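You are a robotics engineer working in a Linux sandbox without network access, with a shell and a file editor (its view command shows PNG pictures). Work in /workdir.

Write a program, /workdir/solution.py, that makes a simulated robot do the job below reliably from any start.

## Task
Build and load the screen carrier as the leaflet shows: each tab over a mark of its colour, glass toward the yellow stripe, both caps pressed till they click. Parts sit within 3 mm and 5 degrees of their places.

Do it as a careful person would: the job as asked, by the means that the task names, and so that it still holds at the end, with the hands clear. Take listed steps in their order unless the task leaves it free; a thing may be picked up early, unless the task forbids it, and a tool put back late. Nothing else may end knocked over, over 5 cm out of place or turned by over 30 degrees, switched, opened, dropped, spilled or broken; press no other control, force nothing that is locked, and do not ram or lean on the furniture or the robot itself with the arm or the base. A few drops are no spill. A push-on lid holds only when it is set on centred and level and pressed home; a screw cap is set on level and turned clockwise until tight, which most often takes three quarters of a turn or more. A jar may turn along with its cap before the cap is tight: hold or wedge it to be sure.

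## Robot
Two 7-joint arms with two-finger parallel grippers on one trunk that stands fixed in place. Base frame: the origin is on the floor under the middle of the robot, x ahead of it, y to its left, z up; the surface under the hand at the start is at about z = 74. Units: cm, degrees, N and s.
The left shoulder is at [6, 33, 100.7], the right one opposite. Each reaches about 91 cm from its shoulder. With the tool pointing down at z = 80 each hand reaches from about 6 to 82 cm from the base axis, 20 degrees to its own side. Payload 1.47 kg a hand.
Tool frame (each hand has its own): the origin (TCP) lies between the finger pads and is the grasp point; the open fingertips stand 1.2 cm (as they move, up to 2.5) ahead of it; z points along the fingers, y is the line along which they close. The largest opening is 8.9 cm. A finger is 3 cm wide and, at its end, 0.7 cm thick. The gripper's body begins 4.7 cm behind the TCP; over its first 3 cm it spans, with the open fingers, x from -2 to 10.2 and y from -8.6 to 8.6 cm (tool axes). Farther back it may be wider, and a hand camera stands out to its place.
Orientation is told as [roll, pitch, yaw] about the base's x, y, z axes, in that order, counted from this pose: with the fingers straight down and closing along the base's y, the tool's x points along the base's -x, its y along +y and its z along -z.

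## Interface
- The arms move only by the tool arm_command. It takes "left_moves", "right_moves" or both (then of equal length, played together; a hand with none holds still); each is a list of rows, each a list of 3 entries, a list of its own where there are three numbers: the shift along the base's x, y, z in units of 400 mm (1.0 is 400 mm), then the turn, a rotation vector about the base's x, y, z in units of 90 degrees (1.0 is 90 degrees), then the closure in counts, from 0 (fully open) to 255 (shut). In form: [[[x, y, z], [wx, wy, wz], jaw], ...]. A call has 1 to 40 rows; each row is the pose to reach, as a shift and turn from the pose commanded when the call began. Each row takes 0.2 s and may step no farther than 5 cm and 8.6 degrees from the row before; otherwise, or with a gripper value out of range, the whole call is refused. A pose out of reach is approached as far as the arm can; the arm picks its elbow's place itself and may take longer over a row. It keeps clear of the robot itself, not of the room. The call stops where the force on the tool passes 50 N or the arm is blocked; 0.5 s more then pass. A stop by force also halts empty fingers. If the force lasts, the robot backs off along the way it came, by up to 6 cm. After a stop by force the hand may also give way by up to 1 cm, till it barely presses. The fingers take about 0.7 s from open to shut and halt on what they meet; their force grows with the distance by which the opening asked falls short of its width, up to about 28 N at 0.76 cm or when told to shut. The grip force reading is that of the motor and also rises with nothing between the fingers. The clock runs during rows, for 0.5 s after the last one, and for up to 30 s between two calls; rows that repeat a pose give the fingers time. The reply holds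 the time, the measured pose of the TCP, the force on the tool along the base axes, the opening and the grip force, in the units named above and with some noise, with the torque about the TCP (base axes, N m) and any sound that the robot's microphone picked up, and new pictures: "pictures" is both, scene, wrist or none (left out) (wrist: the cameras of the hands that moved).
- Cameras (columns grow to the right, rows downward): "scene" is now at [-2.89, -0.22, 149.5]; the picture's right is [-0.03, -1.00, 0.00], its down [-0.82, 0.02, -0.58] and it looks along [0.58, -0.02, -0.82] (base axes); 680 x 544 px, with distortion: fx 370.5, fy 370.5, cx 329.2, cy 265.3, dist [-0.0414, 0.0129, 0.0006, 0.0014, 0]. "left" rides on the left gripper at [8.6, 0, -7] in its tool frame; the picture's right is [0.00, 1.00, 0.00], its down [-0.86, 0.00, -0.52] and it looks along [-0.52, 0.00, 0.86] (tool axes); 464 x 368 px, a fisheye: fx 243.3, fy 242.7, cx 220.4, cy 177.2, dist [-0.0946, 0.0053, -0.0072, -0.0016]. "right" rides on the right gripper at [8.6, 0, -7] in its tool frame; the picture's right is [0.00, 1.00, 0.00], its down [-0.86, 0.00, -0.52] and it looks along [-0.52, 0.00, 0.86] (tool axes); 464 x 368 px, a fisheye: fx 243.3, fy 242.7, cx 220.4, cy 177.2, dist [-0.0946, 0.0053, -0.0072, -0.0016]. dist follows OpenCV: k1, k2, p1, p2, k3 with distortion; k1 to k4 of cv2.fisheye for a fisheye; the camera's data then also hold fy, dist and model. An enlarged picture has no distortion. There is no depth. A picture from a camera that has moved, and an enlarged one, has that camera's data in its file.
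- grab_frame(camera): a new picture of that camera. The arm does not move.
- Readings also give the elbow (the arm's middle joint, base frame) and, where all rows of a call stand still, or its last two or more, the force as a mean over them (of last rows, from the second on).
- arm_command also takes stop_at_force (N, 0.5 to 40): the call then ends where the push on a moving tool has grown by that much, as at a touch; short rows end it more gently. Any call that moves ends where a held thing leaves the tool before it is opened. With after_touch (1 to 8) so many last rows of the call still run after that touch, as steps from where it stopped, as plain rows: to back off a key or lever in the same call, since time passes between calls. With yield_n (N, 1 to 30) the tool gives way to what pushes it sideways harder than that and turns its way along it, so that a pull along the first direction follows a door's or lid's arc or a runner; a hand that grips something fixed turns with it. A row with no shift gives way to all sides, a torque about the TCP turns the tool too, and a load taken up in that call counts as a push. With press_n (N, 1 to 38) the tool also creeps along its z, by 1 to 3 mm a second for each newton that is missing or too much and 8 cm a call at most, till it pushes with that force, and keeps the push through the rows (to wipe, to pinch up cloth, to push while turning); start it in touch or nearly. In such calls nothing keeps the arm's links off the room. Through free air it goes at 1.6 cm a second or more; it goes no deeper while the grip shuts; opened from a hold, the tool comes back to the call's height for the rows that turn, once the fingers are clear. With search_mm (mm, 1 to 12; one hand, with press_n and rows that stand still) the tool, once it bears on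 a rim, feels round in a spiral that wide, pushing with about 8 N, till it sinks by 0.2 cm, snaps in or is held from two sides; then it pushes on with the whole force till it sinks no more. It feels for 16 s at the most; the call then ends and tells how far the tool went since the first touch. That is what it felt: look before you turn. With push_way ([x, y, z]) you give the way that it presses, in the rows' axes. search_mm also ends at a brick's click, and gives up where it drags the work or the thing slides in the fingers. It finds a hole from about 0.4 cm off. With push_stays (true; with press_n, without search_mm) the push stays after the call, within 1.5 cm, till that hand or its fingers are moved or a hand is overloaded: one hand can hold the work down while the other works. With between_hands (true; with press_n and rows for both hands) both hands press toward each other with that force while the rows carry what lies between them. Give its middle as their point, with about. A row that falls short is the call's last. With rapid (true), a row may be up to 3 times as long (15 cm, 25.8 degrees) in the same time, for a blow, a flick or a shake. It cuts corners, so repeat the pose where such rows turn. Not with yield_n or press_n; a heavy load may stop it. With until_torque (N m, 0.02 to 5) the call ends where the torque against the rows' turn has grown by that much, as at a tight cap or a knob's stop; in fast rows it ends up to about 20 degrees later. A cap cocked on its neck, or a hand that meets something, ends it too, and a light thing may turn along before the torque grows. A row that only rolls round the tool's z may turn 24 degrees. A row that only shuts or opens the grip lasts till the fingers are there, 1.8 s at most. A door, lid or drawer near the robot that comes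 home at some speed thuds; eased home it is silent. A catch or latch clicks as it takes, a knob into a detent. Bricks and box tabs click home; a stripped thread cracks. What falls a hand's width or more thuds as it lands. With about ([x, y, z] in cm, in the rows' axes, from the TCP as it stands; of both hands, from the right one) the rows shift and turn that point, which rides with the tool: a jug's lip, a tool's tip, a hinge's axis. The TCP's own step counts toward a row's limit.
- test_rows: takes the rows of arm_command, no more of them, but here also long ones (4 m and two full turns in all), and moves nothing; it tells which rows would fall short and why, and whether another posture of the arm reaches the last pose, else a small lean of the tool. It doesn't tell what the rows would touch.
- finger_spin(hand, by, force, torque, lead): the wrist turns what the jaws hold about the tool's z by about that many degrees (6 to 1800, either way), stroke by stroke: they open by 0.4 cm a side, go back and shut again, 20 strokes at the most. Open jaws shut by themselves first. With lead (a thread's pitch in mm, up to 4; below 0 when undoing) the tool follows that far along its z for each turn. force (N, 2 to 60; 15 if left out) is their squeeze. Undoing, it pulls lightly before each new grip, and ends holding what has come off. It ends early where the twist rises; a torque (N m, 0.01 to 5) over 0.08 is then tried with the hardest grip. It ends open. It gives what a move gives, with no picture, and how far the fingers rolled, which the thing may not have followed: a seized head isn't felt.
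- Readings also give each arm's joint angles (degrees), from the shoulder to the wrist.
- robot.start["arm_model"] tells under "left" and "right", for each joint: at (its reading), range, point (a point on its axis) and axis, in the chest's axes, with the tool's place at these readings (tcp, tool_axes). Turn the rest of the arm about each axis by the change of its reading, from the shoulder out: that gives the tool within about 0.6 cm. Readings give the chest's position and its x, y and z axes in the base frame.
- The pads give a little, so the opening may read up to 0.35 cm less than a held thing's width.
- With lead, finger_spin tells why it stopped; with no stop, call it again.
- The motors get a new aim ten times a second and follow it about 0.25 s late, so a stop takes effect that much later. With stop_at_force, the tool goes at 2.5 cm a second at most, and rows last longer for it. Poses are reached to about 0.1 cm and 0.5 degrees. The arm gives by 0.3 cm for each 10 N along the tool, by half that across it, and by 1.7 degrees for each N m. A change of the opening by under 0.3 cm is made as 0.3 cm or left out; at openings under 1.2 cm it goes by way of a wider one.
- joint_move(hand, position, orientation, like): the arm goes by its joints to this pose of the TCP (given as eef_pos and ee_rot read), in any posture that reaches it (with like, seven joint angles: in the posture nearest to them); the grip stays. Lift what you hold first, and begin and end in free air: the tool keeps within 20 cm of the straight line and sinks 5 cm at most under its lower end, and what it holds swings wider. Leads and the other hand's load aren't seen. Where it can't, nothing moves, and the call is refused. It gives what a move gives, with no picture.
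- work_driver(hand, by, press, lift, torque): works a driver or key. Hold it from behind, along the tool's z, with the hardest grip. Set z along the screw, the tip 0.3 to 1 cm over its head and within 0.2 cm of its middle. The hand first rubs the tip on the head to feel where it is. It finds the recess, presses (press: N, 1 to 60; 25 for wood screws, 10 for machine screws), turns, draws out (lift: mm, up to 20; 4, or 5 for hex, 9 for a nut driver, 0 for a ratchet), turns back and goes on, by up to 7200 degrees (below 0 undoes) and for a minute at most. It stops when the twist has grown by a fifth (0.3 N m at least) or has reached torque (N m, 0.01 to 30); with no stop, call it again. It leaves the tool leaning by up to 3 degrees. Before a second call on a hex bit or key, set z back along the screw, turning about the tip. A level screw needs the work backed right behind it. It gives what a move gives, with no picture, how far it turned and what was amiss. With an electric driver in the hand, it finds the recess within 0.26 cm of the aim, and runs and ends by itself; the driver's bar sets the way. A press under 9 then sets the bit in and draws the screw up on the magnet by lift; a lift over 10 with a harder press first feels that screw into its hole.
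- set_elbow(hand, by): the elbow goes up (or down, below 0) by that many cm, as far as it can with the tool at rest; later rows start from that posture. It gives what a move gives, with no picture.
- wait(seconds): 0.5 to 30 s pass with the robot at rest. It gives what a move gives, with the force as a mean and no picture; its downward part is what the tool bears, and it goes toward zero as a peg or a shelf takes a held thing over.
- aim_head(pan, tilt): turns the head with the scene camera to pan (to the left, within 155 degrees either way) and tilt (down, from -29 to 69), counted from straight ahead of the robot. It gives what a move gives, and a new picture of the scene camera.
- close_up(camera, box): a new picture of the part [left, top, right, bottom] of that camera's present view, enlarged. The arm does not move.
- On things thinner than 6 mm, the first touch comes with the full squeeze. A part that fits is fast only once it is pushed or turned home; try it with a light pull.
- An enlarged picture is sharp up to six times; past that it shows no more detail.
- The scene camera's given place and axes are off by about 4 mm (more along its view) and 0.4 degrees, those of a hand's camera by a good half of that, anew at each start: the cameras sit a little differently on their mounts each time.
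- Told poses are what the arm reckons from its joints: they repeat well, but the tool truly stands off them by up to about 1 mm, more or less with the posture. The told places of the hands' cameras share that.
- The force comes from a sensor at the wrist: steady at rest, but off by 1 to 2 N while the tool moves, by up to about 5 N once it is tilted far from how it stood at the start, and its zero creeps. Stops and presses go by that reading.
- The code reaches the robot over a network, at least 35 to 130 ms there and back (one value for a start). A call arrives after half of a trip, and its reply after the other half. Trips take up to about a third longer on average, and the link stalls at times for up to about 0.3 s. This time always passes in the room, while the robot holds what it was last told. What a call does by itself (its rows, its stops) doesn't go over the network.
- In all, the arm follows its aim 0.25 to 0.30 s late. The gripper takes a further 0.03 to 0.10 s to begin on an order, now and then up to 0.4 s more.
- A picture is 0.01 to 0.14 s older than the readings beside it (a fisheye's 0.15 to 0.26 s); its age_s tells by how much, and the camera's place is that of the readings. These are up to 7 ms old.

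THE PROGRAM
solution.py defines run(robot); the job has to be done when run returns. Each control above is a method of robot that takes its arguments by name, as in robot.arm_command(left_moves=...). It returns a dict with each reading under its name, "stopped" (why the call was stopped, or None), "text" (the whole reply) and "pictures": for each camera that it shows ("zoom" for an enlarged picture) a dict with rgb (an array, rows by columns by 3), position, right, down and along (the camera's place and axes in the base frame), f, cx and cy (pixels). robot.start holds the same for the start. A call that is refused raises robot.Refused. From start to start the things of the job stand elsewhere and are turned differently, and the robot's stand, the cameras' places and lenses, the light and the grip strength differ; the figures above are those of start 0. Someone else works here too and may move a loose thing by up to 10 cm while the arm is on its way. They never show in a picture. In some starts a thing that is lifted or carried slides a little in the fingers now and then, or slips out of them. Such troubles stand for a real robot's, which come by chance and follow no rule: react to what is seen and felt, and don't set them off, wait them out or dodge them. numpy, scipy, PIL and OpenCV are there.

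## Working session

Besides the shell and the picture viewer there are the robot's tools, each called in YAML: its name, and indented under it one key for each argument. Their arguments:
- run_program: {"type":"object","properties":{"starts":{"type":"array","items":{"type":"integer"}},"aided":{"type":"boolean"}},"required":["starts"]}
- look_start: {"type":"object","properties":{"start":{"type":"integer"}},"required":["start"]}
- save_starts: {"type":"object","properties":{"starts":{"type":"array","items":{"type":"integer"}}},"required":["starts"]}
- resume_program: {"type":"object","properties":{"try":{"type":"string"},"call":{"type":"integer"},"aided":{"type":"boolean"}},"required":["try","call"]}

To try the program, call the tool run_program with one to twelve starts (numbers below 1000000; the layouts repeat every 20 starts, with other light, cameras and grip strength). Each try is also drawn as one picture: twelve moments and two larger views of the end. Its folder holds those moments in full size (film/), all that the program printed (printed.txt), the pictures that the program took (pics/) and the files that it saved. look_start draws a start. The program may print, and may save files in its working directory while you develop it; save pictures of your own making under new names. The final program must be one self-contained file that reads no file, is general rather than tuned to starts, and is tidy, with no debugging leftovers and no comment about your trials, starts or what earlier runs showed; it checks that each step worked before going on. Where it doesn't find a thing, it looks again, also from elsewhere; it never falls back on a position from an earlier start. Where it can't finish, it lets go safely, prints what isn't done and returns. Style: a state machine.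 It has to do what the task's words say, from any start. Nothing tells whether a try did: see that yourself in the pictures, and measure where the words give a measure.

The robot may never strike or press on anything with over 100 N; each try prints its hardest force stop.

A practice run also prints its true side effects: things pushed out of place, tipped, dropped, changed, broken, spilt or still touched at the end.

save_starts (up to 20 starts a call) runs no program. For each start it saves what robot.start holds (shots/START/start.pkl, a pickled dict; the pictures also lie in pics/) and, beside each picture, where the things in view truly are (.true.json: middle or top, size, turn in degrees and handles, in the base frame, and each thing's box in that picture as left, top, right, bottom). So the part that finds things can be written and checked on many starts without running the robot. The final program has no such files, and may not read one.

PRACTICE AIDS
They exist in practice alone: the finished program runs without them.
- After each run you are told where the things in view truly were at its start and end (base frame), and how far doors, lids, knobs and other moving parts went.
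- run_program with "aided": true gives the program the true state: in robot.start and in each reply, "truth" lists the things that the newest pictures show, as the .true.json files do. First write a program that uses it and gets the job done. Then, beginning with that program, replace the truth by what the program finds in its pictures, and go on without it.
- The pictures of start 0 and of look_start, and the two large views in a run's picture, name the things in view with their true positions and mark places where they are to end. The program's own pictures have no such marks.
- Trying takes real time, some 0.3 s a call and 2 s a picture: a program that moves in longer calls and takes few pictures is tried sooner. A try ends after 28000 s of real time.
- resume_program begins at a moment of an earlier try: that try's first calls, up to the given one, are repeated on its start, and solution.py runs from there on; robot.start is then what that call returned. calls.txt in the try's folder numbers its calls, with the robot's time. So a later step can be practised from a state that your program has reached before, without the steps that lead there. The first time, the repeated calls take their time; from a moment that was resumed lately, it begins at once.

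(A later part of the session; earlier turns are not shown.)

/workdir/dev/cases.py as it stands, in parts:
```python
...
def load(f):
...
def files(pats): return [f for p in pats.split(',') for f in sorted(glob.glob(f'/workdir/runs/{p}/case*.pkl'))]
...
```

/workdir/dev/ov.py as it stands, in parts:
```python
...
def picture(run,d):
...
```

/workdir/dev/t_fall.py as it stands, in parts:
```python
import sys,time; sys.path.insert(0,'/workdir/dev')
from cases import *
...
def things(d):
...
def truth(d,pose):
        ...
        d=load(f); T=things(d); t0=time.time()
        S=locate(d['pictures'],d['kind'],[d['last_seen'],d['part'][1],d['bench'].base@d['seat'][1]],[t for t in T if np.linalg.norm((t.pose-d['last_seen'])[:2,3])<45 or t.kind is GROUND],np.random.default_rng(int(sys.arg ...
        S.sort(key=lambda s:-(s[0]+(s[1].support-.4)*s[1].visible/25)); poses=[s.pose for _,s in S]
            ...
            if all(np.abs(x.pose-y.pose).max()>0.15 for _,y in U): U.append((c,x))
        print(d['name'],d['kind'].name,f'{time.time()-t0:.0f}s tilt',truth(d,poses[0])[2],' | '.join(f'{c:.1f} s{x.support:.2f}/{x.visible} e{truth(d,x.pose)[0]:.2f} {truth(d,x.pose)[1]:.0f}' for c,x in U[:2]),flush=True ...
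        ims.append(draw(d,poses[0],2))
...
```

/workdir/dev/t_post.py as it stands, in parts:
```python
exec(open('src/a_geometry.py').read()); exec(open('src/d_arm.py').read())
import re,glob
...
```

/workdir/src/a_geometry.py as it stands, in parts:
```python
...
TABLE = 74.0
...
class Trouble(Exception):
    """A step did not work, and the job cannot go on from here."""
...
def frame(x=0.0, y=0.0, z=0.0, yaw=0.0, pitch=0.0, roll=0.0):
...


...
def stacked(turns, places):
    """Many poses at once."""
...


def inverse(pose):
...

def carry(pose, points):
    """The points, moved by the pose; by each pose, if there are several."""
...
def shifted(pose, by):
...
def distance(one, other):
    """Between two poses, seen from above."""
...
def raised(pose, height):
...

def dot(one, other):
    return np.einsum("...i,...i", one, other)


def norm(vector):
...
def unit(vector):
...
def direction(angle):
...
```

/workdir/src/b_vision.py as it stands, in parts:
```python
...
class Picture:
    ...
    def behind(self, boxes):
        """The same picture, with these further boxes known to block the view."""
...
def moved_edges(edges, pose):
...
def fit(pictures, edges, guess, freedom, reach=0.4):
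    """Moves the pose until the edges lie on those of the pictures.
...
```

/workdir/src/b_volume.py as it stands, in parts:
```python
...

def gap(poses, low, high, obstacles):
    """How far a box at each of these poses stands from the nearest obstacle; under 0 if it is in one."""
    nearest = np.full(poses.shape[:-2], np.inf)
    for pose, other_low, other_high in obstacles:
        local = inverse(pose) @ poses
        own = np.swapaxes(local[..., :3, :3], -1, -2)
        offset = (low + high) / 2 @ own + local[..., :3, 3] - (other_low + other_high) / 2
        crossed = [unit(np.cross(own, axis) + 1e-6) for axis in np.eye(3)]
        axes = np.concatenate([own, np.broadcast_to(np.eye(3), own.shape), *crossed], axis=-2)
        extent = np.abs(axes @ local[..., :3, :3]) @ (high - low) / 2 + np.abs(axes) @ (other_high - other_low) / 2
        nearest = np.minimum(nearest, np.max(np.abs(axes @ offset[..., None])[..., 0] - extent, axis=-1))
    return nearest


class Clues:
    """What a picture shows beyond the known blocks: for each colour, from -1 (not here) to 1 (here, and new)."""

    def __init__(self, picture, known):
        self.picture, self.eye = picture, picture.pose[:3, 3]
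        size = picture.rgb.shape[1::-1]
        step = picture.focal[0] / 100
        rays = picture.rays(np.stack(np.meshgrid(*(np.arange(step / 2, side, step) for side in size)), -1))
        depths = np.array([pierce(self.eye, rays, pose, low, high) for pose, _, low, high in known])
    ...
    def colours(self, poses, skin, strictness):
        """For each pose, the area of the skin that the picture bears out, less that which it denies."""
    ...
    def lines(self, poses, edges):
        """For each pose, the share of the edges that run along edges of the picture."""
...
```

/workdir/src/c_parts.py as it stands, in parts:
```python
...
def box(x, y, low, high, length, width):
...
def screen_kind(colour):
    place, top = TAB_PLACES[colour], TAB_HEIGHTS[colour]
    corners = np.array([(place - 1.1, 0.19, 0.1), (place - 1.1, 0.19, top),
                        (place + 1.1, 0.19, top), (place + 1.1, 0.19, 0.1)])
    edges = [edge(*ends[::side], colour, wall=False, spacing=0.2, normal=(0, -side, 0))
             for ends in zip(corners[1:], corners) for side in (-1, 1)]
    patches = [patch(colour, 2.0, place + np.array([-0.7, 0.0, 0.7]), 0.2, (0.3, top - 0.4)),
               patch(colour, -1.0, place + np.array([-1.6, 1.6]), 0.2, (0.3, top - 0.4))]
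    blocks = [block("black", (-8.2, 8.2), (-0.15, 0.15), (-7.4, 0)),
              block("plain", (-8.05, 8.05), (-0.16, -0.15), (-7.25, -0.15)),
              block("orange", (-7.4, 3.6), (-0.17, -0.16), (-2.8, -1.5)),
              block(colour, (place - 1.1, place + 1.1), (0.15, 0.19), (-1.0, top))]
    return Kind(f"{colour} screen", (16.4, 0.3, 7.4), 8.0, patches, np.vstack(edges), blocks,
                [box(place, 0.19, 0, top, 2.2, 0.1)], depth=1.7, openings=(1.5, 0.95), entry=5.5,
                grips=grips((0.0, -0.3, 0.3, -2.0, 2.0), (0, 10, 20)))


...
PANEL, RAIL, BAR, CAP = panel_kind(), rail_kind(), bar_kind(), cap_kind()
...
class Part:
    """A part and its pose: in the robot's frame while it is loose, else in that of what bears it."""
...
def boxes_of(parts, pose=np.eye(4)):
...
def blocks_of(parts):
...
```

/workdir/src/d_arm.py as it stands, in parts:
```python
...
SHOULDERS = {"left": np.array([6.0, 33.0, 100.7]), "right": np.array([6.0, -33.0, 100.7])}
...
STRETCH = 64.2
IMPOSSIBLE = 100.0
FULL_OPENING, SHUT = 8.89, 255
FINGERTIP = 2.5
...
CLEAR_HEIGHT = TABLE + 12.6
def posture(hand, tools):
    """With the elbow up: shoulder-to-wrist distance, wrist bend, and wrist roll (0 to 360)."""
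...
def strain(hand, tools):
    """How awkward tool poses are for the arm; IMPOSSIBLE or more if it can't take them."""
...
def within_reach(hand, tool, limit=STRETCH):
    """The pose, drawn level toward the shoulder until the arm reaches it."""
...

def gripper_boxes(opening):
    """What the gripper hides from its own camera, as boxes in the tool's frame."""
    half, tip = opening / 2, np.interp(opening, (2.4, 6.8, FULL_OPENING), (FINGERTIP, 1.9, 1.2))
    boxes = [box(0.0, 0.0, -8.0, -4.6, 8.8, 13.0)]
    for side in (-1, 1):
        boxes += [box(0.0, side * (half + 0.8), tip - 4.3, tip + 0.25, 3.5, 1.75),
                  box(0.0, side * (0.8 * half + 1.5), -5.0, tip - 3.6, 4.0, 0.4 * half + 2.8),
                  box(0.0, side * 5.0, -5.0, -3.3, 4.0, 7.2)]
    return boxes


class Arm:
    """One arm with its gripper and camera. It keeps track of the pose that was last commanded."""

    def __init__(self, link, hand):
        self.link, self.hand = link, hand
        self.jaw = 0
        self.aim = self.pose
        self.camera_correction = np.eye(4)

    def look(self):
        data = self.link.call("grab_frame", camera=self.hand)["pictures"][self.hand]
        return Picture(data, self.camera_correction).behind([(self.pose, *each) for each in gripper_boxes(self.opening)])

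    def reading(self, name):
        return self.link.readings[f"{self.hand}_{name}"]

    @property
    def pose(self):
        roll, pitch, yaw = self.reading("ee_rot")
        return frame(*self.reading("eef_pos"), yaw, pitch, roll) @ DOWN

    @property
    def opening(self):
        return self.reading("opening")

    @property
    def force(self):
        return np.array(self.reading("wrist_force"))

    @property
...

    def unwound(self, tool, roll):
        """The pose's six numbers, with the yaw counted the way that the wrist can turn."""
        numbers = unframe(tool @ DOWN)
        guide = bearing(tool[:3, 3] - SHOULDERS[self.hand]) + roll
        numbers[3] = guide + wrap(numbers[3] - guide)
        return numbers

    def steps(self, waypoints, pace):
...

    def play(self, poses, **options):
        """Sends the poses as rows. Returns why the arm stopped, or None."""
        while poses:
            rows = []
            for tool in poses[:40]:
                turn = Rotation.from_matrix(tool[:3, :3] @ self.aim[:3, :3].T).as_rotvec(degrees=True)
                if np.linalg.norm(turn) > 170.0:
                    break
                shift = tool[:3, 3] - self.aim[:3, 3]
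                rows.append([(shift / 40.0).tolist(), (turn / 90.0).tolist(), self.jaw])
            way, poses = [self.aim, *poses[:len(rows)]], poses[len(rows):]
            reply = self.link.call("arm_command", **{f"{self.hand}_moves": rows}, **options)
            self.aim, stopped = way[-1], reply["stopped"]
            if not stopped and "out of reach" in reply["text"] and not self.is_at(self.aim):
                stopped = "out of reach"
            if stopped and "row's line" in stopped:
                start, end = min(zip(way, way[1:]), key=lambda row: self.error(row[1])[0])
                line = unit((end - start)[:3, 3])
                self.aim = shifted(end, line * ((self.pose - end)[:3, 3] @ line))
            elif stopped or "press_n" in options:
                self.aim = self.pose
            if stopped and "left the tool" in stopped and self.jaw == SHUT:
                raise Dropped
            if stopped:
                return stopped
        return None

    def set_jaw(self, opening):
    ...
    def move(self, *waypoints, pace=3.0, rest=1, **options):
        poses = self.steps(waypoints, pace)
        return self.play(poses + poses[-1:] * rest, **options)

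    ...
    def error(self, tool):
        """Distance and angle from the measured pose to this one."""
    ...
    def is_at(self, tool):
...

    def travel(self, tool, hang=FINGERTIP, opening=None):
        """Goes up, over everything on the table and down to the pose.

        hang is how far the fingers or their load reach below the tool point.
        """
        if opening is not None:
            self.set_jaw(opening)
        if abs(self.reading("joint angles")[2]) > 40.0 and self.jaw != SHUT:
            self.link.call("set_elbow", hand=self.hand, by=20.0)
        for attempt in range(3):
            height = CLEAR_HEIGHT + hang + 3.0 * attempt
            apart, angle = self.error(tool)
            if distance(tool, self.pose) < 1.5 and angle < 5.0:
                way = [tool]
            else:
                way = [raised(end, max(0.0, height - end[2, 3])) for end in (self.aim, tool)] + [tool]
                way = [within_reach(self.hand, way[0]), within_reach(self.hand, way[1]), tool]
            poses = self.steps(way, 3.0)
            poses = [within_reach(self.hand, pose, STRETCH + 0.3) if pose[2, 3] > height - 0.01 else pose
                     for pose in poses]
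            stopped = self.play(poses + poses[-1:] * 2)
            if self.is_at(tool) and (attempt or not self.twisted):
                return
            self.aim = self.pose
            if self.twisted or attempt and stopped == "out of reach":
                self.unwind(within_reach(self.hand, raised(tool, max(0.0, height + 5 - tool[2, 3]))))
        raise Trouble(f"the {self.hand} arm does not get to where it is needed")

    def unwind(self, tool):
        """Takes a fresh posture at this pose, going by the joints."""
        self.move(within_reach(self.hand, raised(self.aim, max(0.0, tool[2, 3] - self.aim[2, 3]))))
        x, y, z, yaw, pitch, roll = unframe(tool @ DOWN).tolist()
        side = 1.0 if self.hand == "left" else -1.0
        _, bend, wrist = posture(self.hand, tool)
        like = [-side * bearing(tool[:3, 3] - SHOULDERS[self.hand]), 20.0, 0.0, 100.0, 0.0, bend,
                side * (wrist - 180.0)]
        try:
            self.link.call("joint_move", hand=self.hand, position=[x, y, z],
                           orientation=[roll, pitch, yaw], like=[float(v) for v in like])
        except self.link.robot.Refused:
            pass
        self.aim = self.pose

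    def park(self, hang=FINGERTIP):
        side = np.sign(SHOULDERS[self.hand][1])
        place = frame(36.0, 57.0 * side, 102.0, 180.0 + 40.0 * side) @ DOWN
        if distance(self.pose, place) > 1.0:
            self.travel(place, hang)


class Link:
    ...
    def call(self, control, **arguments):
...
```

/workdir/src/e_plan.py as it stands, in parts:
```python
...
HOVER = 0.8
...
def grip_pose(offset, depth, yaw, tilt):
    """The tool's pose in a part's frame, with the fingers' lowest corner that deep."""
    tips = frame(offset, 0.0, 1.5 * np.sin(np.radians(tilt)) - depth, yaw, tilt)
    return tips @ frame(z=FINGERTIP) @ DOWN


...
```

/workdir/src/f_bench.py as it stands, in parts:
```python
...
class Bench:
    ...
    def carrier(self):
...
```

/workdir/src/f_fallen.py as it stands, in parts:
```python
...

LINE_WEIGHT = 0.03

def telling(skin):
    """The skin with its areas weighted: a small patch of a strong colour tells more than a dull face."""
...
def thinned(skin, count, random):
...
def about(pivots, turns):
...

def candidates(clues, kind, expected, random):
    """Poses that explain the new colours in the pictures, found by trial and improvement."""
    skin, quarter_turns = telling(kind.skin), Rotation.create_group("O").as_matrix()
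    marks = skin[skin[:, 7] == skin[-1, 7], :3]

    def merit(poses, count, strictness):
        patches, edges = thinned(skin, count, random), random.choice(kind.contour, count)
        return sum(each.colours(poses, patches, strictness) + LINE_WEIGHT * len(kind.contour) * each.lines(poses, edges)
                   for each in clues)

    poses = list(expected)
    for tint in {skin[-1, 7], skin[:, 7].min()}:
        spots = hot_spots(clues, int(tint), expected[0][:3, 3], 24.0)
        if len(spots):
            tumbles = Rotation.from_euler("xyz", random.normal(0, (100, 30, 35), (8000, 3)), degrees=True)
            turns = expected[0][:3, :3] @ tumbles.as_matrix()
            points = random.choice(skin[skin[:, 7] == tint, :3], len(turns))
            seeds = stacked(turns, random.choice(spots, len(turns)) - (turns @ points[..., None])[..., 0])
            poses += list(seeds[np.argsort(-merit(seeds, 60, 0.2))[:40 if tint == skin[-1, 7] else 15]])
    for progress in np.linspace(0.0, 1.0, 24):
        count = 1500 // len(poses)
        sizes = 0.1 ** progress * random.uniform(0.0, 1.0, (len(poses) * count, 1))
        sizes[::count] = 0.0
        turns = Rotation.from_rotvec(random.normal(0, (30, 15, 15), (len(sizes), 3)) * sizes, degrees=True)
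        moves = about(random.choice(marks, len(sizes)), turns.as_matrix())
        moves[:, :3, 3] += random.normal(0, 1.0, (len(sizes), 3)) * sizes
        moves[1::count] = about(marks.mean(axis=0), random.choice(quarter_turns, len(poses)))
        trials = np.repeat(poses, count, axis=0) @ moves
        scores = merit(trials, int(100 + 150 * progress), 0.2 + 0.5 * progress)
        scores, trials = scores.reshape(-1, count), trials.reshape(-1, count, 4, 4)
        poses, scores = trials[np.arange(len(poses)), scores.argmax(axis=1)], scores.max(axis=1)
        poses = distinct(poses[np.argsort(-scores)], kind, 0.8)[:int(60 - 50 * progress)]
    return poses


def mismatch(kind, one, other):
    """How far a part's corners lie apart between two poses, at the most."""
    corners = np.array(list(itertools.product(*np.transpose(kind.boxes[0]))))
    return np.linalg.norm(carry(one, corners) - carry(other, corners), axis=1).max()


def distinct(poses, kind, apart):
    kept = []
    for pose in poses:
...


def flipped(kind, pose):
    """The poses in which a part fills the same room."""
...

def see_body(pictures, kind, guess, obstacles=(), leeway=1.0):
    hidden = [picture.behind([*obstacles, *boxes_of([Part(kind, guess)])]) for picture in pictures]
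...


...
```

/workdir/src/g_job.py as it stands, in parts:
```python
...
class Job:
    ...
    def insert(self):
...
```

View /workdir/view/a.png

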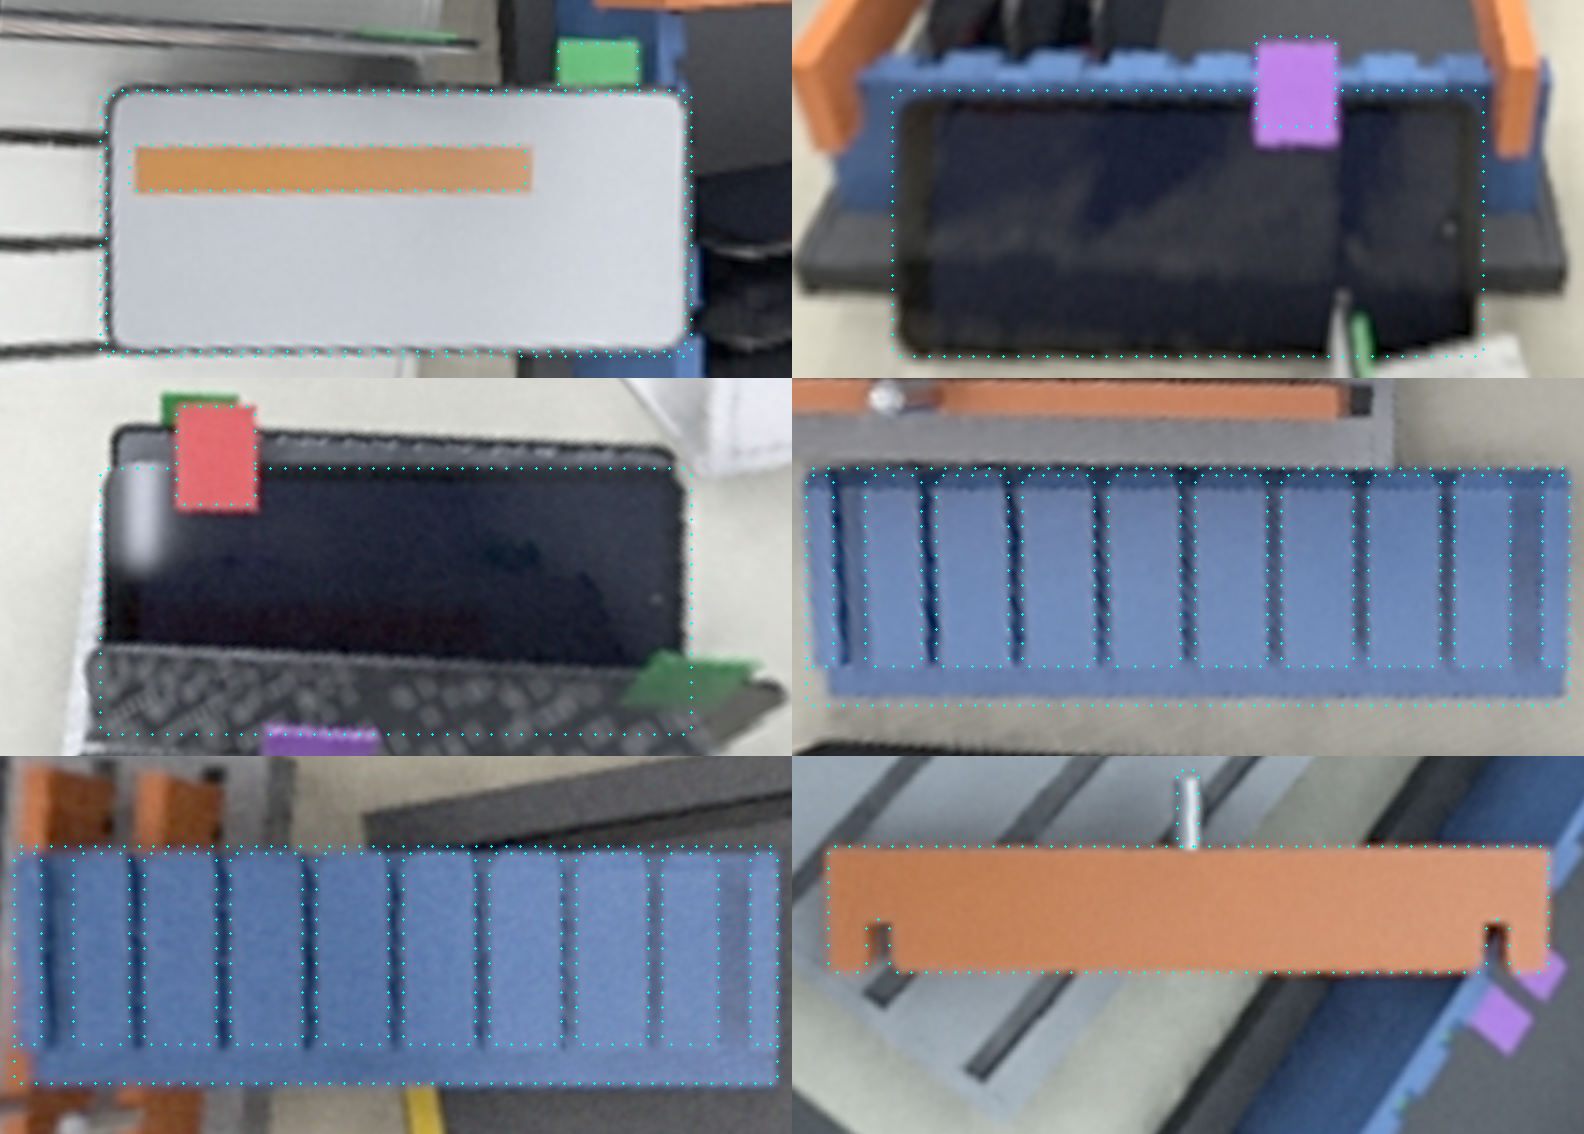

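```bash
cd /workdir && python - <<'E'
p='src/c_parts.py'; s=open(p).read()
s=s.replace('(-7.4, 3.6), (-0.17, -0.16), (-2.8, -1.5)','(-7.25, 3.75), (-0.17, -0.16), (-2.85, -1.55)').replace('(0.15, 0.19), (-1.0, top)','(0.15, 0.19), (-1.25, top)')
open(p,'w').write(s)

p='src/b_volume.py'; s=open(p).read()
old=s[s.index('def gap('):s.index('class Clues')]
s=s.replace(old,'''def corners_of(boxes):
    return np.vstack([carry(pose, list(itertools.product(*zip(low, high)))) for pose, low, high in boxes])


def overlap(boxes, obstacles, margin=0.0):
    """How deep the boxes get into the obstacles and the margin round them, in all.

    Each is a pose with two corners. The boxes may have many poses each, and there is a sum for each of them.
    """
    total = np.zeros(boxes[0][0].shape[:-2])
    for (poses, low, high), (pose, other_low, other_high) in itertools.product(boxes, obstacles):
        local, half, other_half = inverse(pose) @ poses, (high - low) / 2, (other_high - other_low) / 2
        offset = carry(local, [low + half]).reshape(*total.shape, 3) - other_low - other_half
        near = np.all(np.abs(offset) < other_half + np.abs(local[..., :3, :3]) @ half + margin, axis=-1)
        if near.any():
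            turns = local[near][:, :3, :3]
            own = np.swapaxes(turns, 1, 2)
            crossed = [unit(np.cross(own, axis) + 1e-6) for axis in np.eye(3)]
            axes = np.concatenate([own, np.broadcast_to(np.eye(3), own.shape), *crossed], axis=1)
            gaps = np.abs(dot(axes, offset[near][:, None])) - np.abs(axes @ turns) @ half - np.abs(axes) @ other_half
            total[near] += np.maximum(0.0, margin - gaps.max(axis=1))
    return total


''')
open(p,'w').write(s)

p='src/a_geometry.py'; s=open(p).read()
s=s.replace('''def dot(one, other):''','''def glide(start, end, pace, rounds=0):
    """Even steps of a tool from one pose to the other, with so many more full turns on the way.

    It turns about the vertical where it points down at both ends, else about its own axis.
    """
    axis = np.array([0.0, 0.0, -1.0]) if max(start[2, 2], end[2, 2]) < -0.7 else start[:3, 2]
    turn, shift = Rotation.from_matrix(end[:3, :3] @ start[:3, :3].T), (end - start)[:3, 3]
    swing = unit(np.cross(axis, turn.apply(axis))) * np.arccos(np.clip(axis @ turn.apply(axis), -1, 1))
    twist = (Rotation.from_rotvec(-swing) * turn).as_rotvec() + 2 * np.pi * rounds * axis
    count = int(np.ceil(max(0.5, norm(shift) / pace, np.degrees(np.hypot(norm(swing), norm(twist))) / 8.0)))
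    shares = np.arange(1, count + 1)[:, None] / count
    turns = (Rotation.from_rotvec(shares * swing) * Rotation.from_rotvec(shares * twist)).as_matrix()
    return list(stacked(turns @ start[:3, :3], start[:3, 3] + shares * shift))


def dot(one, other):''')
open(p,'w').write(s)

p='src/d_arm.py'; s=open(p).read()
s=s.replace('''def gripper_boxes(opening):
    """What the gripper hides from its own camera, as boxes in the tool's frame."""
    half, tip = opening / 2, np.interp(opening, (2.4, 6.8, FULL_OPENING), (FINGERTIP, 1.9, 1.2))
''','''def fingertip(opening):
    """How far the fingertips stand ahead of the tool point."""
    return np.interp(opening, (2.4, 6.8, FULL_OPENING), (FINGERTIP, 1.9, 1.2))


def hand_boxes(tools, opening):
    """Wrist, body, camera, linkage and fingers, at one or many poses and openings."""
    boxes = [(tools, *box(0.0, 0.0, -28.0, -14.0, 10.0, 10.0)), (tools, *box(0.0, 0.0, -14.0, -6.5, 8.5, 11.0)),
             (tools, *box(7.7, 0.0, -10.0, -4.7, 7.0, 6.0)), (tools, *box(0.0, 0.0, -8.0, -4.0, 4.0, 15.0))]
    for side in (-1, 1):
        tips = tools.copy()
        tips[..., :3, 3] += (tools[..., :3, 1].T * side * opening / 2 + tools[..., :3, 2].T * fingertip(opening)).T
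        boxes += [(tips, *box(0.0, side * thickness / 2, low, high, 3.0, thickness))
                  for thickness, low, high in ((0.9, -0.6, -0.3), (1.55, -2.0, -0.6), (2.6, -5.5, -2.0))]
    return boxes


def gripper_boxes(opening):
    """What the gripper hides from its own camera, as boxes in the tool's frame."""
    half, tip = opening / 2, fingertip(opening)
''')
s=s.replace('''        self.aim = self.pose
        self.camera_correction = np.eye(4)
''','''        self.aim = self.pose
        self.load = None    # the part that it holds, with its pose in the tool's frame
        self.camera_correction = np.eye(4)
''')
old=s[s.index('    def unwound(self'):s.index('    def play(self')]
s=s.replace(old,'''    @property
    def roll(self):
        """Of the wrist, from 0 to 360."""
        return 180.0 + self.reading("joint angles")[6] * np.sign(SHOULDERS[self.hand][1])

''')
s=s.replace('''        poses = self.steps(waypoints, pace)
        return self.play(poses + poses[-1:] * rest, **options)''','''        poses = steps([self.aim, *waypoints], pace)
        return self.play(poses + poses[-1:] * rest, **options)''')
s=s.replace('''class Arm:
''','''def steps(way, pace):
    return [pose for start, end in zip(way, way[1:]) for pose in glide(start, end, pace)]


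class Arm:
''')
old=s[s.index('    def travel(self'):s.index('    def unwind(self')]
s=s.replace(old,'''    def lifted(self, tool, clear, limit=STRETCH):
        """The pose, raised till the hand and its load are over that height, and within reach."""
        boxes = hand_boxes(tool, 0.0) + (boxes_of([self.load], tool) if self.load else [])
        return within_reach(self.hand, raised(tool, max(0.0, clear - corners_of(boxes)[:, 2].min())), limit)

    def route(self, tool, clear):
        """Up, across and down to the pose, with the wrist rolling the way that it has room for."""
        up, over = self.lifted(self.aim, clear), self.lifted(tool, clear)
        rolls = np.unwrap([self.roll, *posture(self.hand, np.array(glide(up, over, 3.0)))[2]], period=360.0)
        across = [self.lifted(pose, clear, STRETCH + 0.3) for pose in glide(up, over, 3.0, rolls[-1] // 360)]
        return glide(self.aim, up, 3.0) + steps([up, *across], 4.5) + glide(over, tool, 3.0)

    def travel(self, tool, opening=None, clear=CLEAR_HEIGHT):
        """Goes to the pose, over everything on the table."""
        if opening is not None:
            self.set_jaw(opening)
        if abs(self.reading("joint angles")[2]) > 40.0 and not self.load:
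            self.link.call("set_elbow", hand=self.hand, by=20.0)
        for attempt in range(3):
            near = distance(tool, self.pose) < 1.5 and self.error(tool)[1] < 5.0
            poses = glide(self.aim, tool, 3.0) if near else self.route(tool, clear + 3.0 * attempt)
            stopped = self.play(poses + poses[-1:] * 2)
            if self.is_at(tool) and (attempt or not self.twisted):
                return
            self.aim = self.pose
            if self.twisted or attempt and stopped == "out of reach":
                self.unwind(self.lifted(tool, clear + 8.0))
        raise Trouble(f"the {self.hand} arm does not get to where it is needed")

''')
s=s.replace('def park(self, hang=FINGERTIP):','def park(self, clear=CLEAR_HEIGHT):').replace('self.travel(place, hang)','self.travel(self.lifted(place, clear), clear=clear)')
open(p,'w').write(s)

p='src/f_fallen.py'; s=open(p).read()
old=s[s.index('def mismatch('):s.index('def distinct(')]
s=s.replace(old,'''def mismatch(kind, one, other):
    """How far a part's corners lie apart between two poses, at the most."""
    return norm(corners_of([(one, *kind.boxes[0])]) - corners_of([(other, *kind.boxes[0])])).max()


''')
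s=s[:s.index('def see_body(')]+'''def merit_of(sight):
    return (sight.support - 0.4) * sight.visible / 25


def turn_between(one, other):
    return np.degrees(Rotation.from_matrix(one[:3, :3].T @ other[:3, :3]).magnitude())


def see_body(pictures, kind, guess, freedom):
    """Fits all of a part's edges, first loosely and then closely."""
    for reach in (0.6, 0.3):
        hidden = [picture.behind(boxes_of([Part(kind, guess)])) for picture in pictures]
        sight = fit(hidden, kind.contour, guess, 2 * reach * np.array(freedom), reach)
        guess = sight.pose
    return sight


def locate(pictures, kind, expected, things, random):
    """The likeliest fit of a part that is none of the known things, or None.

    expected holds poses that it may have, the one in which it was last seen first.
    """
    clues = [Clues(picture, blocks_of(things)) for picture in pictures]
    pictures = [picture.behind(boxes_of(things)) for picture in pictures]

    def likeliest(guesses):
        sights = [see_body(pictures, kind, guess, ANY_WAY) for guess in guesses]
        twins = [pose for thing in things if thing.kind is kind for pose in flipped(kind, thing.pose)]
        sights = [sight for sight in sights if all(mismatch(kind, sight.pose, twin) > 1.2 for twin in twins)]
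        return max(sights, default=None, key=lambda sight: (
            merit_of(sight) - turn_between(sight.pose, expected[0]) / 150
            + sum(each.colours(sight.pose[None], telling(kind.skin), 0.5)[0] for each in clues)))

    sight = likeliest(candidates(clues, kind, expected, random) + expected)
    return likeliest(flipped(kind, sight.pose)) if sight and kind in (PANEL, RAIL, BAR) else sight


def laid_flat(kind, pose):
    """A part that lies on its side within its own thickness is taken to lie quite so."""
    _, width, height = kind.size
    lean = (np.degrees(np.arctan2(pose[2, 2], pose[2, 1])) + 90.0) % 180.0 - 90.0
    middle = frame(z=-height / 2)
    return pose @ middle @ frame(roll=lean) @ inverse(middle) if abs(np.radians(lean)) * height < width < height else pose


def pinched(kind, held, span):
    """The pose nearest to this one in the tool's frame at which fingers that close on the span hold the part."""
    middle = frame(z=-kind.size[2] / 2)
    centre = held @ middle
    across = centre[:3, 1 if span == kind.size[1] else 2]
    turn = Rotation.align_vectors([(0.0, np.sign(across[1]), 0.0)], [across])[0].as_matrix()
    centre = about(np.array([0.0, 0.0, 1.0]), turn[None])[0] @ centre
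    centre[1, 3] = 0.0
    return centre @ inverse(middle)


def see_in_hand(picture, load, tool, span, things):
    """The fit, in the tool's frame, of a part that may have slid and turned between the fingers; for each flip."""
    kind, hand = load.kind, hand_boxes(tool, span)
    clues = Clues(picture, blocks_of(things) + [(pose, "black", low, high) for pose, low, high in hand])
    shifts = np.array(list(itertools.product(np.arange(-2.4, 2.5, 0.4), np.arange(-2.4, 2.5, 0.4), range(-30, 31, 3))))
    slides = np.array([frame(x, 0.0, z + 1.5, pitch=pitch) @ frame(z=-1.5) for x, z, pitch in shifts])
    random = np.random.default_rng(0)
    best = slides[agreement([clues], kind, tool @ slides @ load.pose, 200, 0.7, random).argmax()] @ load.pose
    sights = []
    for pose in flipped(kind, best)[:4 if kind in (PANEL, RAIL) else 1]:
        for reach in (0.6, 0.3):
            hidden = picture.behind(hand + boxes_of([Part(kind, pose)], tool))
            sight = fit([hidden], moved_edges(kind.contour, pose), tool, (0.5, 0.05, 0.5, 0.3, 3.0, 0.3), reach)
            sight.pose = pose = inverse(tool) @ sight.pose @ pose
        sights.append(sight)
    return sights


'''
old=s[s.index('def candidates('):s.index('    poses = list(expected)')]
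s=s.replace(old,'''def agreement(clues, kind, poses, count, strictness, random):
    """How well the pictures bear out each pose, judged by so many samples of the part's skin and edges."""
    patches, edges = thinned(telling(kind.skin), count, random), random.choice(kind.contour, count)
    return sum(each.colours(poses, patches, strictness) + 0.03 * len(kind.contour) * each.lines(poses, edges)
               for each in clues)


def candidates(clues, kind, expected, random):
    """Poses that explain the new colours in the pictures, found by trial and improvement."""
    skin, quarter_turns = kind.skin, Rotation.create_group("O").as_matrix()
    marks = skin[skin[:, 7] == skin[-1, 7], :3]
''')
s=s.replace('merit(seeds, 60, 0.2)','agreement(clues, kind, seeds, 60, 0.2, random)').replace('merit(trials, int(100 + 150 * progress), 0.2 + 0.5 * progress)','agreement(clues, kind, trials, int(100 + 150 * progress), 0.2 + 0.5 * progress, random)')
s=s.replace('LINE_WEIGHT = 0.03','ANY_WAY = (0.5, 0.5, 0.5, 3.0, 3.0, 6.0)')
open(p,'w').write(s)
E
cat > src/e_rescue.py <<'E'
# ---------------------------------------------------------------- grips on a part that lies or is held any way round

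HANDOVER = 6.0
MEETING_HEIGHT = TABLE + 32.0


@dataclass
class Grips:
    """Grips on one part. Each has the tool's pose in the part's frame, and what lies between the fingers."""
    tools: np.ndarray
    spans: np.ndarray
    openings: np.ndarray
    costs: np.ndarray

    def __getitem__(self, picks):
        return Grips(self.tools[picks], self.spans[picks], self.openings[picks], self.costs[picks])

    def best(self, costs, count):
        """The cheapest, with these costs added."""
        order = np.argsort(self.costs + costs)[:count]
        return Grips(self.tools, self.spans, self.openings, self.costs + costs)[order]

    def sweep(self, pose, backs=(0.0, 2.0, 5.0)):
        """The hand's boxes on its way in to each grip."""
        return [each for back in backs for each in hand_boxes(pose @ self.tools @ frame(z=-back), self.openings)]


def grips_from(rows):
    return Grips(*map(np.array, zip(*rows)))


def usual_grips(kind):
    return grips_from((frame(yaw=turn) @ grip_pose(offset, kind.depth, yaw, tilt), kind.size[1], kind.size[1] + 2.0, 0.0)
                      for offset, yaw, tilt in kind.grips for turn in kind.turns)


def all_grips(kind):
    """Across the faces from all round the rim, even a little askew, and across the edges from either side."""
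    length, width, height = kind.size
    along, up = np.linspace(1.5 - length / 2, length / 2 - 1.5, 9), np.unique(np.arange(-1, 2) * max(0.0, height / 2 - 1.2))
    rims = [(frame(), along), (frame(z=-height, pitch=180.0), along),
            *((frame(end * length / 2, 0.0, -height / 2, pitch=90.0 * end), up) for end in (-1, 1))]
    rows = []
    for (rim, offsets), share, yaw, tilt, askew in itertools.product(rims, (1.0, 0.6), (0, 180), range(-60, 61, 20), (-25, 0, 25)):
        depth = max(share * kind.depth, min(kind.depth, 1.2))
        opening = width + 1.3 + depth * np.tan(np.radians(abs(askew)))
        rows += [(rim @ frame(z=-depth / 2, roll=askew) @ grip_pose(offset, depth / 2, yaw, tilt), width, opening,
                  1.5 * (1 - share) + abs(tilt) / 50 + abs(askew) / 15 + 0.1 * abs(offset)) for offset in offsets]
    for side, beyond, yaw, tilt, offset in itertools.product((-90, 90), (-0.05, 0.8), (0, 180), range(-30, 31, 15), along):
        flat = frame(z=-height / 2, roll=side) @ frame(z=width / 2)
        tool = flat @ grip_pose(offset, width + beyond, yaw, tilt) @ frame(z=FINGERTIP - fingertip(height))
        rows.append((tool, height, min(FULL_OPENING, height + 1.4), 1.0 - beyond + abs(tilt) / 10 + 0.1 * abs(offset)))
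    grips = grips_from(rows)
    return grips[overlap(hand_boxes(grips.tools, grips.openings), boxes_of([Part(kind, np.eye(4))]), 0.1) == 0]


def other(hand):
    return next(each for each in SHOULDERS if each != hand)


@dataclass
class Goal:
    """A seat to be filled, and the boxes of what stands round it."""
    kind: Kind
    pose: np.ndarray
    obstacles: list

    def directly(self, hand, tools):
        """The cost of setting the part in by each of these grips."""
        kind, placed = self.kind, self.pose @ tools
        tilt = np.degrees(np.arccos(np.clip(-tools[:, 2, 2], -1, 1)))
        offset = np.abs((tools @ (0.0, 0.0, 1.5, 1.0))[:, 0])
        unfit = (np.abs(tools[:, 1, 1]) < 0.85) | (tilt > 42.0) | (offset > 0.35 * kind.size[0])
        clash = overlap(hand_boxes(placed, kind.openings[1]), self.obstacles)
        return (np.maximum(strain(hand, placed), strain(hand, raised(placed, kind.entry + HOVER)))
                + IMPOSSIBLE * unfit + 15 * clash ** 2 + tilt / 20 + (offset / kind.size[0] * 6) ** 2)

    def outlook(self, hand, grips):
        """The cost of getting the part in from each of these grips, directly or by way of the other hand."""
        costs = np.minimum(self.directly(hand, grips.tools), 3 * HANDOVER)
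        takers = usual_grips(self.kind)
        takers = takers.best(self.directly(other(hand), takers.tools), 8)
        for k, cost in enumerate(takers.costs):
            clash = overlap(hand_boxes(grips.tools, grips.openings), takers[k].sweep(np.eye(4), (0.0, 4.0)), 0.5)
            costs = np.minimum(costs, HANDOVER + cost + 5 * clash)
        return costs


def plan_salvage(goal, pose, obstacles, tried):
    """The hand and the grip with which to take up a part that lies in this pose."""
    grips, options = all_grips(goal.kind), []
    for hand in SHOULDERS:
        tools = pose @ grips.tools
        costs = np.maximum(strain(hand, tools), strain(hand, tools @ frame(z=-5.0))) + 3 * (1 + tools[:, 2, 2]) ** 2
        costs += sum(8.0 * (np.abs(tools - tool)[:, :3].max(axis=(1, 2)) < 1.0) for tool in tried)
        near = grips.best(costs, 900)
        near = near.best(6 * overlap(near.sweep(pose), obstacles, 0.25), 80)
        options.append((hand, near.best(goal.outlook(hand, near), 1)[0]))
    return min(options, key=lambda option: option[1].costs)


def ways_out(load, tool, span, obstacles):
    """Directions in which to draw a part from where it lies, the freest first."""
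    leans = [direction(angle) * lean + (0.0, 0.0, 1.0) for angle in range(0, 360, 45) for lean in (0.5, 1.5)]
    ways = unit([(0.0, 0.0, 1.0), -tool[:3, 2], (tool @ load.pose)[:3, 2], *leans])
    ways = ways[ways[:, 2] > 0.2]
    tools = np.array([[shifted(tool, way * length) for way in ways] for length in (0.7, 1.5, 3.0, 5.0, 7.0)])
    costs = sum(overlap(boxes_of([load], each) + hand_boxes(each, span), obstacles, 0.2) for each in tools)
    return ways[np.argsort(costs + 1.0 - ways[:, 2])]


def plan_handover(goal, hand, load, span):
    """The grip by which the other hand takes the part over, and the part's pose in the air for that."""
    giver, taker = inverse(load.pose), other(hand)
    grips = all_grips(goal.kind)
    grips = grips[(np.abs(grips.tools[:, 1, 1]) > 0.99) & (grips.costs < 2.0)]
    grips = grips_from(zip(*(np.concatenate(pair) for pair in zip(vars(grips).values(), vars(usual_grips(goal.kind)).values()))))
    grips.openings = grips.spans + 2.0
    grips = grips.best(8 * overlap(grips.sweep(np.eye(4), (0.0, 4.0, 9.0)), hand_boxes(giver, min(FULL_OPENING, span + 2.0)), 0.6), 300)
    grips = grips.best(goal.outlook(taker, grips), 10)
    turns = Rotation.random(2500, random_state=0).as_matrix()
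    poses = np.concatenate([stacked(turns, (x, 0.0, MEETING_HEIGHT)) for x in (44.0, 54.0)])

    def awkward(hand, tools):
        inward = unit((0.2, -np.sign(SHOULDERS[hand][1]), -0.9))
        return strain(hand, tools) + strain(hand, tools @ frame(z=-12.0)) + 6 * (1 - tools[:, :3, 2] @ inward) ** 2

    costs = np.array([awkward(taker, poses @ tool) for tool in grips.tools]) + awkward(hand, poses @ giver) + grips.costs[:, None]
    grip, pose = np.unravel_index(costs.argmin(), costs.shape)
    return grips[grip], poses[pose], costs.min()


E
python - <<'E'
p='/workdir/src/e_plan.py'; s=open(p).read()
s=s.replace("1.5 * np.sin(np.radians(tilt)) - depth","1.5 * abs(np.sin(np.radians(tilt))) - depth")
open(p,'w').write(s)
E
cat > dev/t_salv.py <<'E'
import sys; sys.path.insert(0,'/workdir/dev')
from t_fall import *
import os
np.set_printoptions(precision=1,suppress=True,linewidth=200)
for f in files(sys.argv[1]):
    d=load(f); T=things(d); b=d['bench']; kind=d['kind']
    cf=f.replace('.pkl','.npy')
    if os.path.exists(cf): pose=np.load(cf)
    else:
        s=locate(d['pictures'],kind,[d['last_seen'],d['part'][1],b.base@d['seat'][1]],T,np.random.default_rng(0)); pose=laid_flat(kind,s.pose); np.save(cf,pose)
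    t0=time.time()
    goal=Goal(kind,b.base@d['seat'][1],boxes_of(b.carrier(),b.base))
    hand,g=plan_salvage(goal,pose,boxes_of(T),[])
    tool=pose@g.tools; ld=Part(kind,pinched(kind,inverse(g.tools),g.spans))
    direct=goal.directly(hand,inverse(ld.pose)[None])[0]
    w=ways_out(ld,tool,g.spans,boxes_of(T))[0]
    print(d['name'],kind.name[:6],'e',np.array(truth(d,pose)),hand,f'c{g.costs:.1f} span {g.spans} ov {overlap(g.sweep(pose),boxes_of(T)):.1f} tip',(g.tools@(0,0,2.5,1))[:3],'dir',g.tools[:3,2],'w',tool[:3,2],f'direct {direct:.1f} out',w,f'{time.time()-t0:.0f}s',end=' ')
    if direct>8:
        g2,X,c=plan_handover(goal,hand,ld,g.spans)
        print(f'\n      pass c{c:.1f} tip',(g2.tools@(0,0,2.5,1))[:3],'dir',g2.tools[:3,2],'A',(X@inverse(ld.pose))[:3,2],'B',(X@g2.tools)[:3,2],f'direct {goal.directly(other(hand),g2.tools[None])[0]:.1f} {time.time()-t0:.0f}s',end='')
    print(flush=True)
E
export OMP_NUM_THREADS=1 OPENBLAS_NUM_THREADS=1; (python dev/t_salv.py '020_start*' > /tmp/b.txt 2>&1 &  python dev/t_salv.py '021_start*'; wait; cat /tmp/b.txt)
```

```text
021_0 green  e [ 0.2 -1.  89. ] right c9.0 span 7.4 ov 0.0 tip [ 5.2  1.3 -3.7] dir [ 0.3  1.  -0. ] w [-0.   0.6 -0.8] direct 19148.0 out [-0.  -0.4  0.9] 1s 
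      pass c0.3 tip [ 0.   0.  -1.7] dir [ 0.  0. -1.] A [-0.1  0.9 -0.3] B [ 0.5 -0.2 -0.8] direct 0.0 2s
021_1 red sc e [ 0.2 -2.3  0. ] right c2.6 span 0.3 ov 0.0 tip [-3.3  0.  -1.7] dir [ 0.  0. -1.] w [ 0.  0. -1.] direct 2.3 out [0. 0. 1.] 1s 
021_13 purple e [ 0.2  0.7 73. ] left c7.6 span 7.4 ov 0.0 tip [-3.3 -0.9 -3.7] dir [ 0. -1. -0.] w [-0.1 -0.6 -0.8] direct 2487.4 out [-0.  -0.4  0.9] 1s 
      pass c0.1 tip [ 0.3  0.  -1.7] dir [ 0.  0. -1.] A [ 0.4 -0.8 -0.4] B [ 0.2  0.5 -0.8] direct 0.0 2s
021_15 purple e [ 0.4  0.1 24. ] right c12.8 span 0.3 ov 0.7 tip [ 0.  -0.  -0.7] dir [-0.3 -0.4 -0.9] w [ 0.3  0.  -0.9] direct 192.9 out [-0.  -0.4  0.9] 1s 
      pass c3.7 tip [-3.3  0.  -1.2] dir [ 0.3  0.  -0.9] A [ 0.3  0.3 -0.9] B [ 0.2 -0.4 -0.9] direct 2.8 2s
021_17 green  e [ 0.1  0.4 37. ] left c9.5 span 0.3 ov 0.0 tip [ 7.9  0.2 -3.7] dir [-0.7 -0.3 -0.6] w [ 0.7 -0.2 -0.7] direct 1742.5 out [-0.  -0.4  0.9] 1s 
      pass c0.1 tip [ 0.   0.  -1.7] dir [ 0.  0. -1.] A [ 0.1 -0.4 -0.9] B [ 0.3  0.4 -0.9] direct 0.0 2s
021_18 green  e [ 0.1 -0.6  0. ] right c0.0 span 0.3 ov 0.0 tip [ 0.   0.  -1.7] dir [ 0.  0. -1.] w [ 0.  0. -1.] direct 0.0 out [0. 0. 1.] 1s 
021_2 purple e [0.2 0.4 5. ] right c1.5 span 0.3 ov 0.0 tip [ 0.   0.  -1.2] dir [ 0.  0. -1.] w [-0.1  0.  -1. ] direct 0.0 out [0. 0. 1.] 1s 
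021_5 red sc e [ 0.   0.4 30. ] right c0.1 span 0.3 ov 0.0 tip [ 0.   0.  -1.7] dir [ 0.  0. -1.] w [ 0.1  0.5 -0.9] direct 0.0 out [0. 0. 1.] 1s 
021_6 red sc e [ 0.2  0.6 43. ] right c14.9 span 0.3 ov 0.2 tip [-7.5 -0.  -1.2] dir [ 0.9 -0.4 -0.3] w [ 0.1  0.8 -0.5] direct 300.3 out [ 0.6 -0.6  0.6] 1s 
      pass c1.3 tip [ 2.   0.  -1.7] dir [ 0.  0. -1.] A [ 0.   0.6 -0.8] B [ 0.3 -0.5 -0.8] direct 1.3 2s
021_9 green  e [ 11.4 -87.9   0. ] right c6.9 span 0.3 ov 0.0 tip [ 6.5  0.  -3.7] dir [-1.  0. -0.] w [ 0.5 -0.7 -0.4] direct 2537.8 out [0. 0. 1.] 1s 
      pass c0.0 tip [ 0.   0.  -1.7] dir [ 0.  0. -1.] A [ 0.2  0.7 -0.7] B [ 0.2 -0.8 -0.6] direct 0.0 1s
020_0 cross  e [ 0.1  0.  90. ] right c6.7 span 3.5 ov 0.0 tip [-4.2 -1.4 -1.8] dir [ 0. -1. -0.] w [ 0.2 -0.2 -1. ] direct 106.1 out [0. 0. 1.] 1s 
      pass c0.6 tip [ 1.   0.  -2.2] dir [ 0.  0. -1.] A [ 0.3  0.9 -0.4] B [ 0.4 -0.4 -0.8] direct 0.1 2s
020_1 side p e [ 0.1  2.  92. ] left c7.5 span 6.6 ov 0.0 tip [ 9.1  1.9 -3.3] dir [ 0.  1. -0.] w [-0.2  0.  -1. ] direct 159.2 out [-0.  -0.4  0.9] 1s 
      pass c0.0 tip [ 0.   0.  -3.2] dir [ 0.  0. -1.] A [ 0.1 -0.8 -0.6] B [ 0.2  0.6 -0.8] direct 0.0 2s
020_13 side p e [ 0.2 -1.  89. ] left c6.7 span 6.6 ov 0.0 tip [ 4.5 -1.9 -3.3] dir [ 0. -1. -0.] w [-0.   0.1 -1. ] direct 5195.5 out [-0.8  0.   0.6] 1s 
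      pass c0.5 tip [ 0.   0.  -3.2] dir [ 0.  0. -1.] A [ 0.3 -0.4 -0.8] B [ 0.3  0.9 -0.3] direct 0.0 2s
020_15 side p e [ 0.1 -5.  85. ] right c4.6 span 1.1 ov 0.0 tip [ 2.3  0.7 -3.1] dir [ 0.   0.4 -0.9] w [ 0.9 -0.2 -0.4] direct 0.4 out [0. 0. 1.] 1s 
020_2 side p e [ 0.2  0.  90. ] right c8.0 span 6.6 ov 0.0 tip [ 9.1 -1.1 -3.3] dir [ 0. -1. -0.] w [ 0. -0. -1.] direct 3031.3 out [0. 0. 1.] 1s 
      pass c0.1 tip [ 0.   0.  -3.2] dir [ 0.  0. -1.] A [ 0.3  0.9 -0.4] B [ 0.4 -0.4 -0.8] direct 0.0 1s
020_5 side p e [ 0.1 -0.  90. ] left c7.5 span 6.6 ov 0.0 tip [-4.5  1.1 -3.3] dir [ 0.  1. -0.] w [-0.  0. -1.] direct 144.2 out [ 0. -0.  1.] 1s 
      pass c0.5 tip [ 0.   0.  -2.9] dir [-0.2  0.  -1. ] A [ 0.1 -0.6 -0.8] B [ 0.   0.8 -0.6] direct 0.5 1s
020_6 side p e [ 0.3  0.  90. ] left c6.7 span 6.6 ov 0.0 tip [-4.5  1.9 -3.3] dir [ 0.  1. -0.] w [-0.1  0.  -1. ] direct 2853.0 out [0. 0. 1.] 1s 
      pass c0.7 tip [ 0.   0.  -3.2] dir [ 0.  0. -1.] A [ 0.5 -0.4 -0.8] B [ 0.2  0.9 -0.3] direct 0.0 1s
020_8 side p e [ 0.1  0.  90. ] left c23.7 span 6.6 ov 1.9 tip [ 9.1  1.1 -3.3] dir [ 0.  1. -0.] w [-0.  0. -1.] direct 2242.6 out [-0.  -0.4  0.9] 1s 
      pass c0.3 tip [ 0.   0.  -3.2] dir [ 0.  0. -1.] A [ 0.2 -0.9 -0.3] B [ 0.3  0.4 -0.9] direct 0.2 1s
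020_9 cross  e [ 0.2 -0.  90. ] left c23.1 span 3.5 ov 0.8 tip [ 4.2 -0.1 -1.8] dir [-0.3 -1.  -0. ] w [-0.  -0.3 -1. ] direct 2101.3 out [0. 0. 1.] 1s 
      pass c1.0 tip [ 1.   0.  -1.7] dir [ 0.3 -0.  -0.9] A [ 0.1 -0.7 -0.7] B [ 0.1  0.8 -0.6] direct 1.0 1s
```

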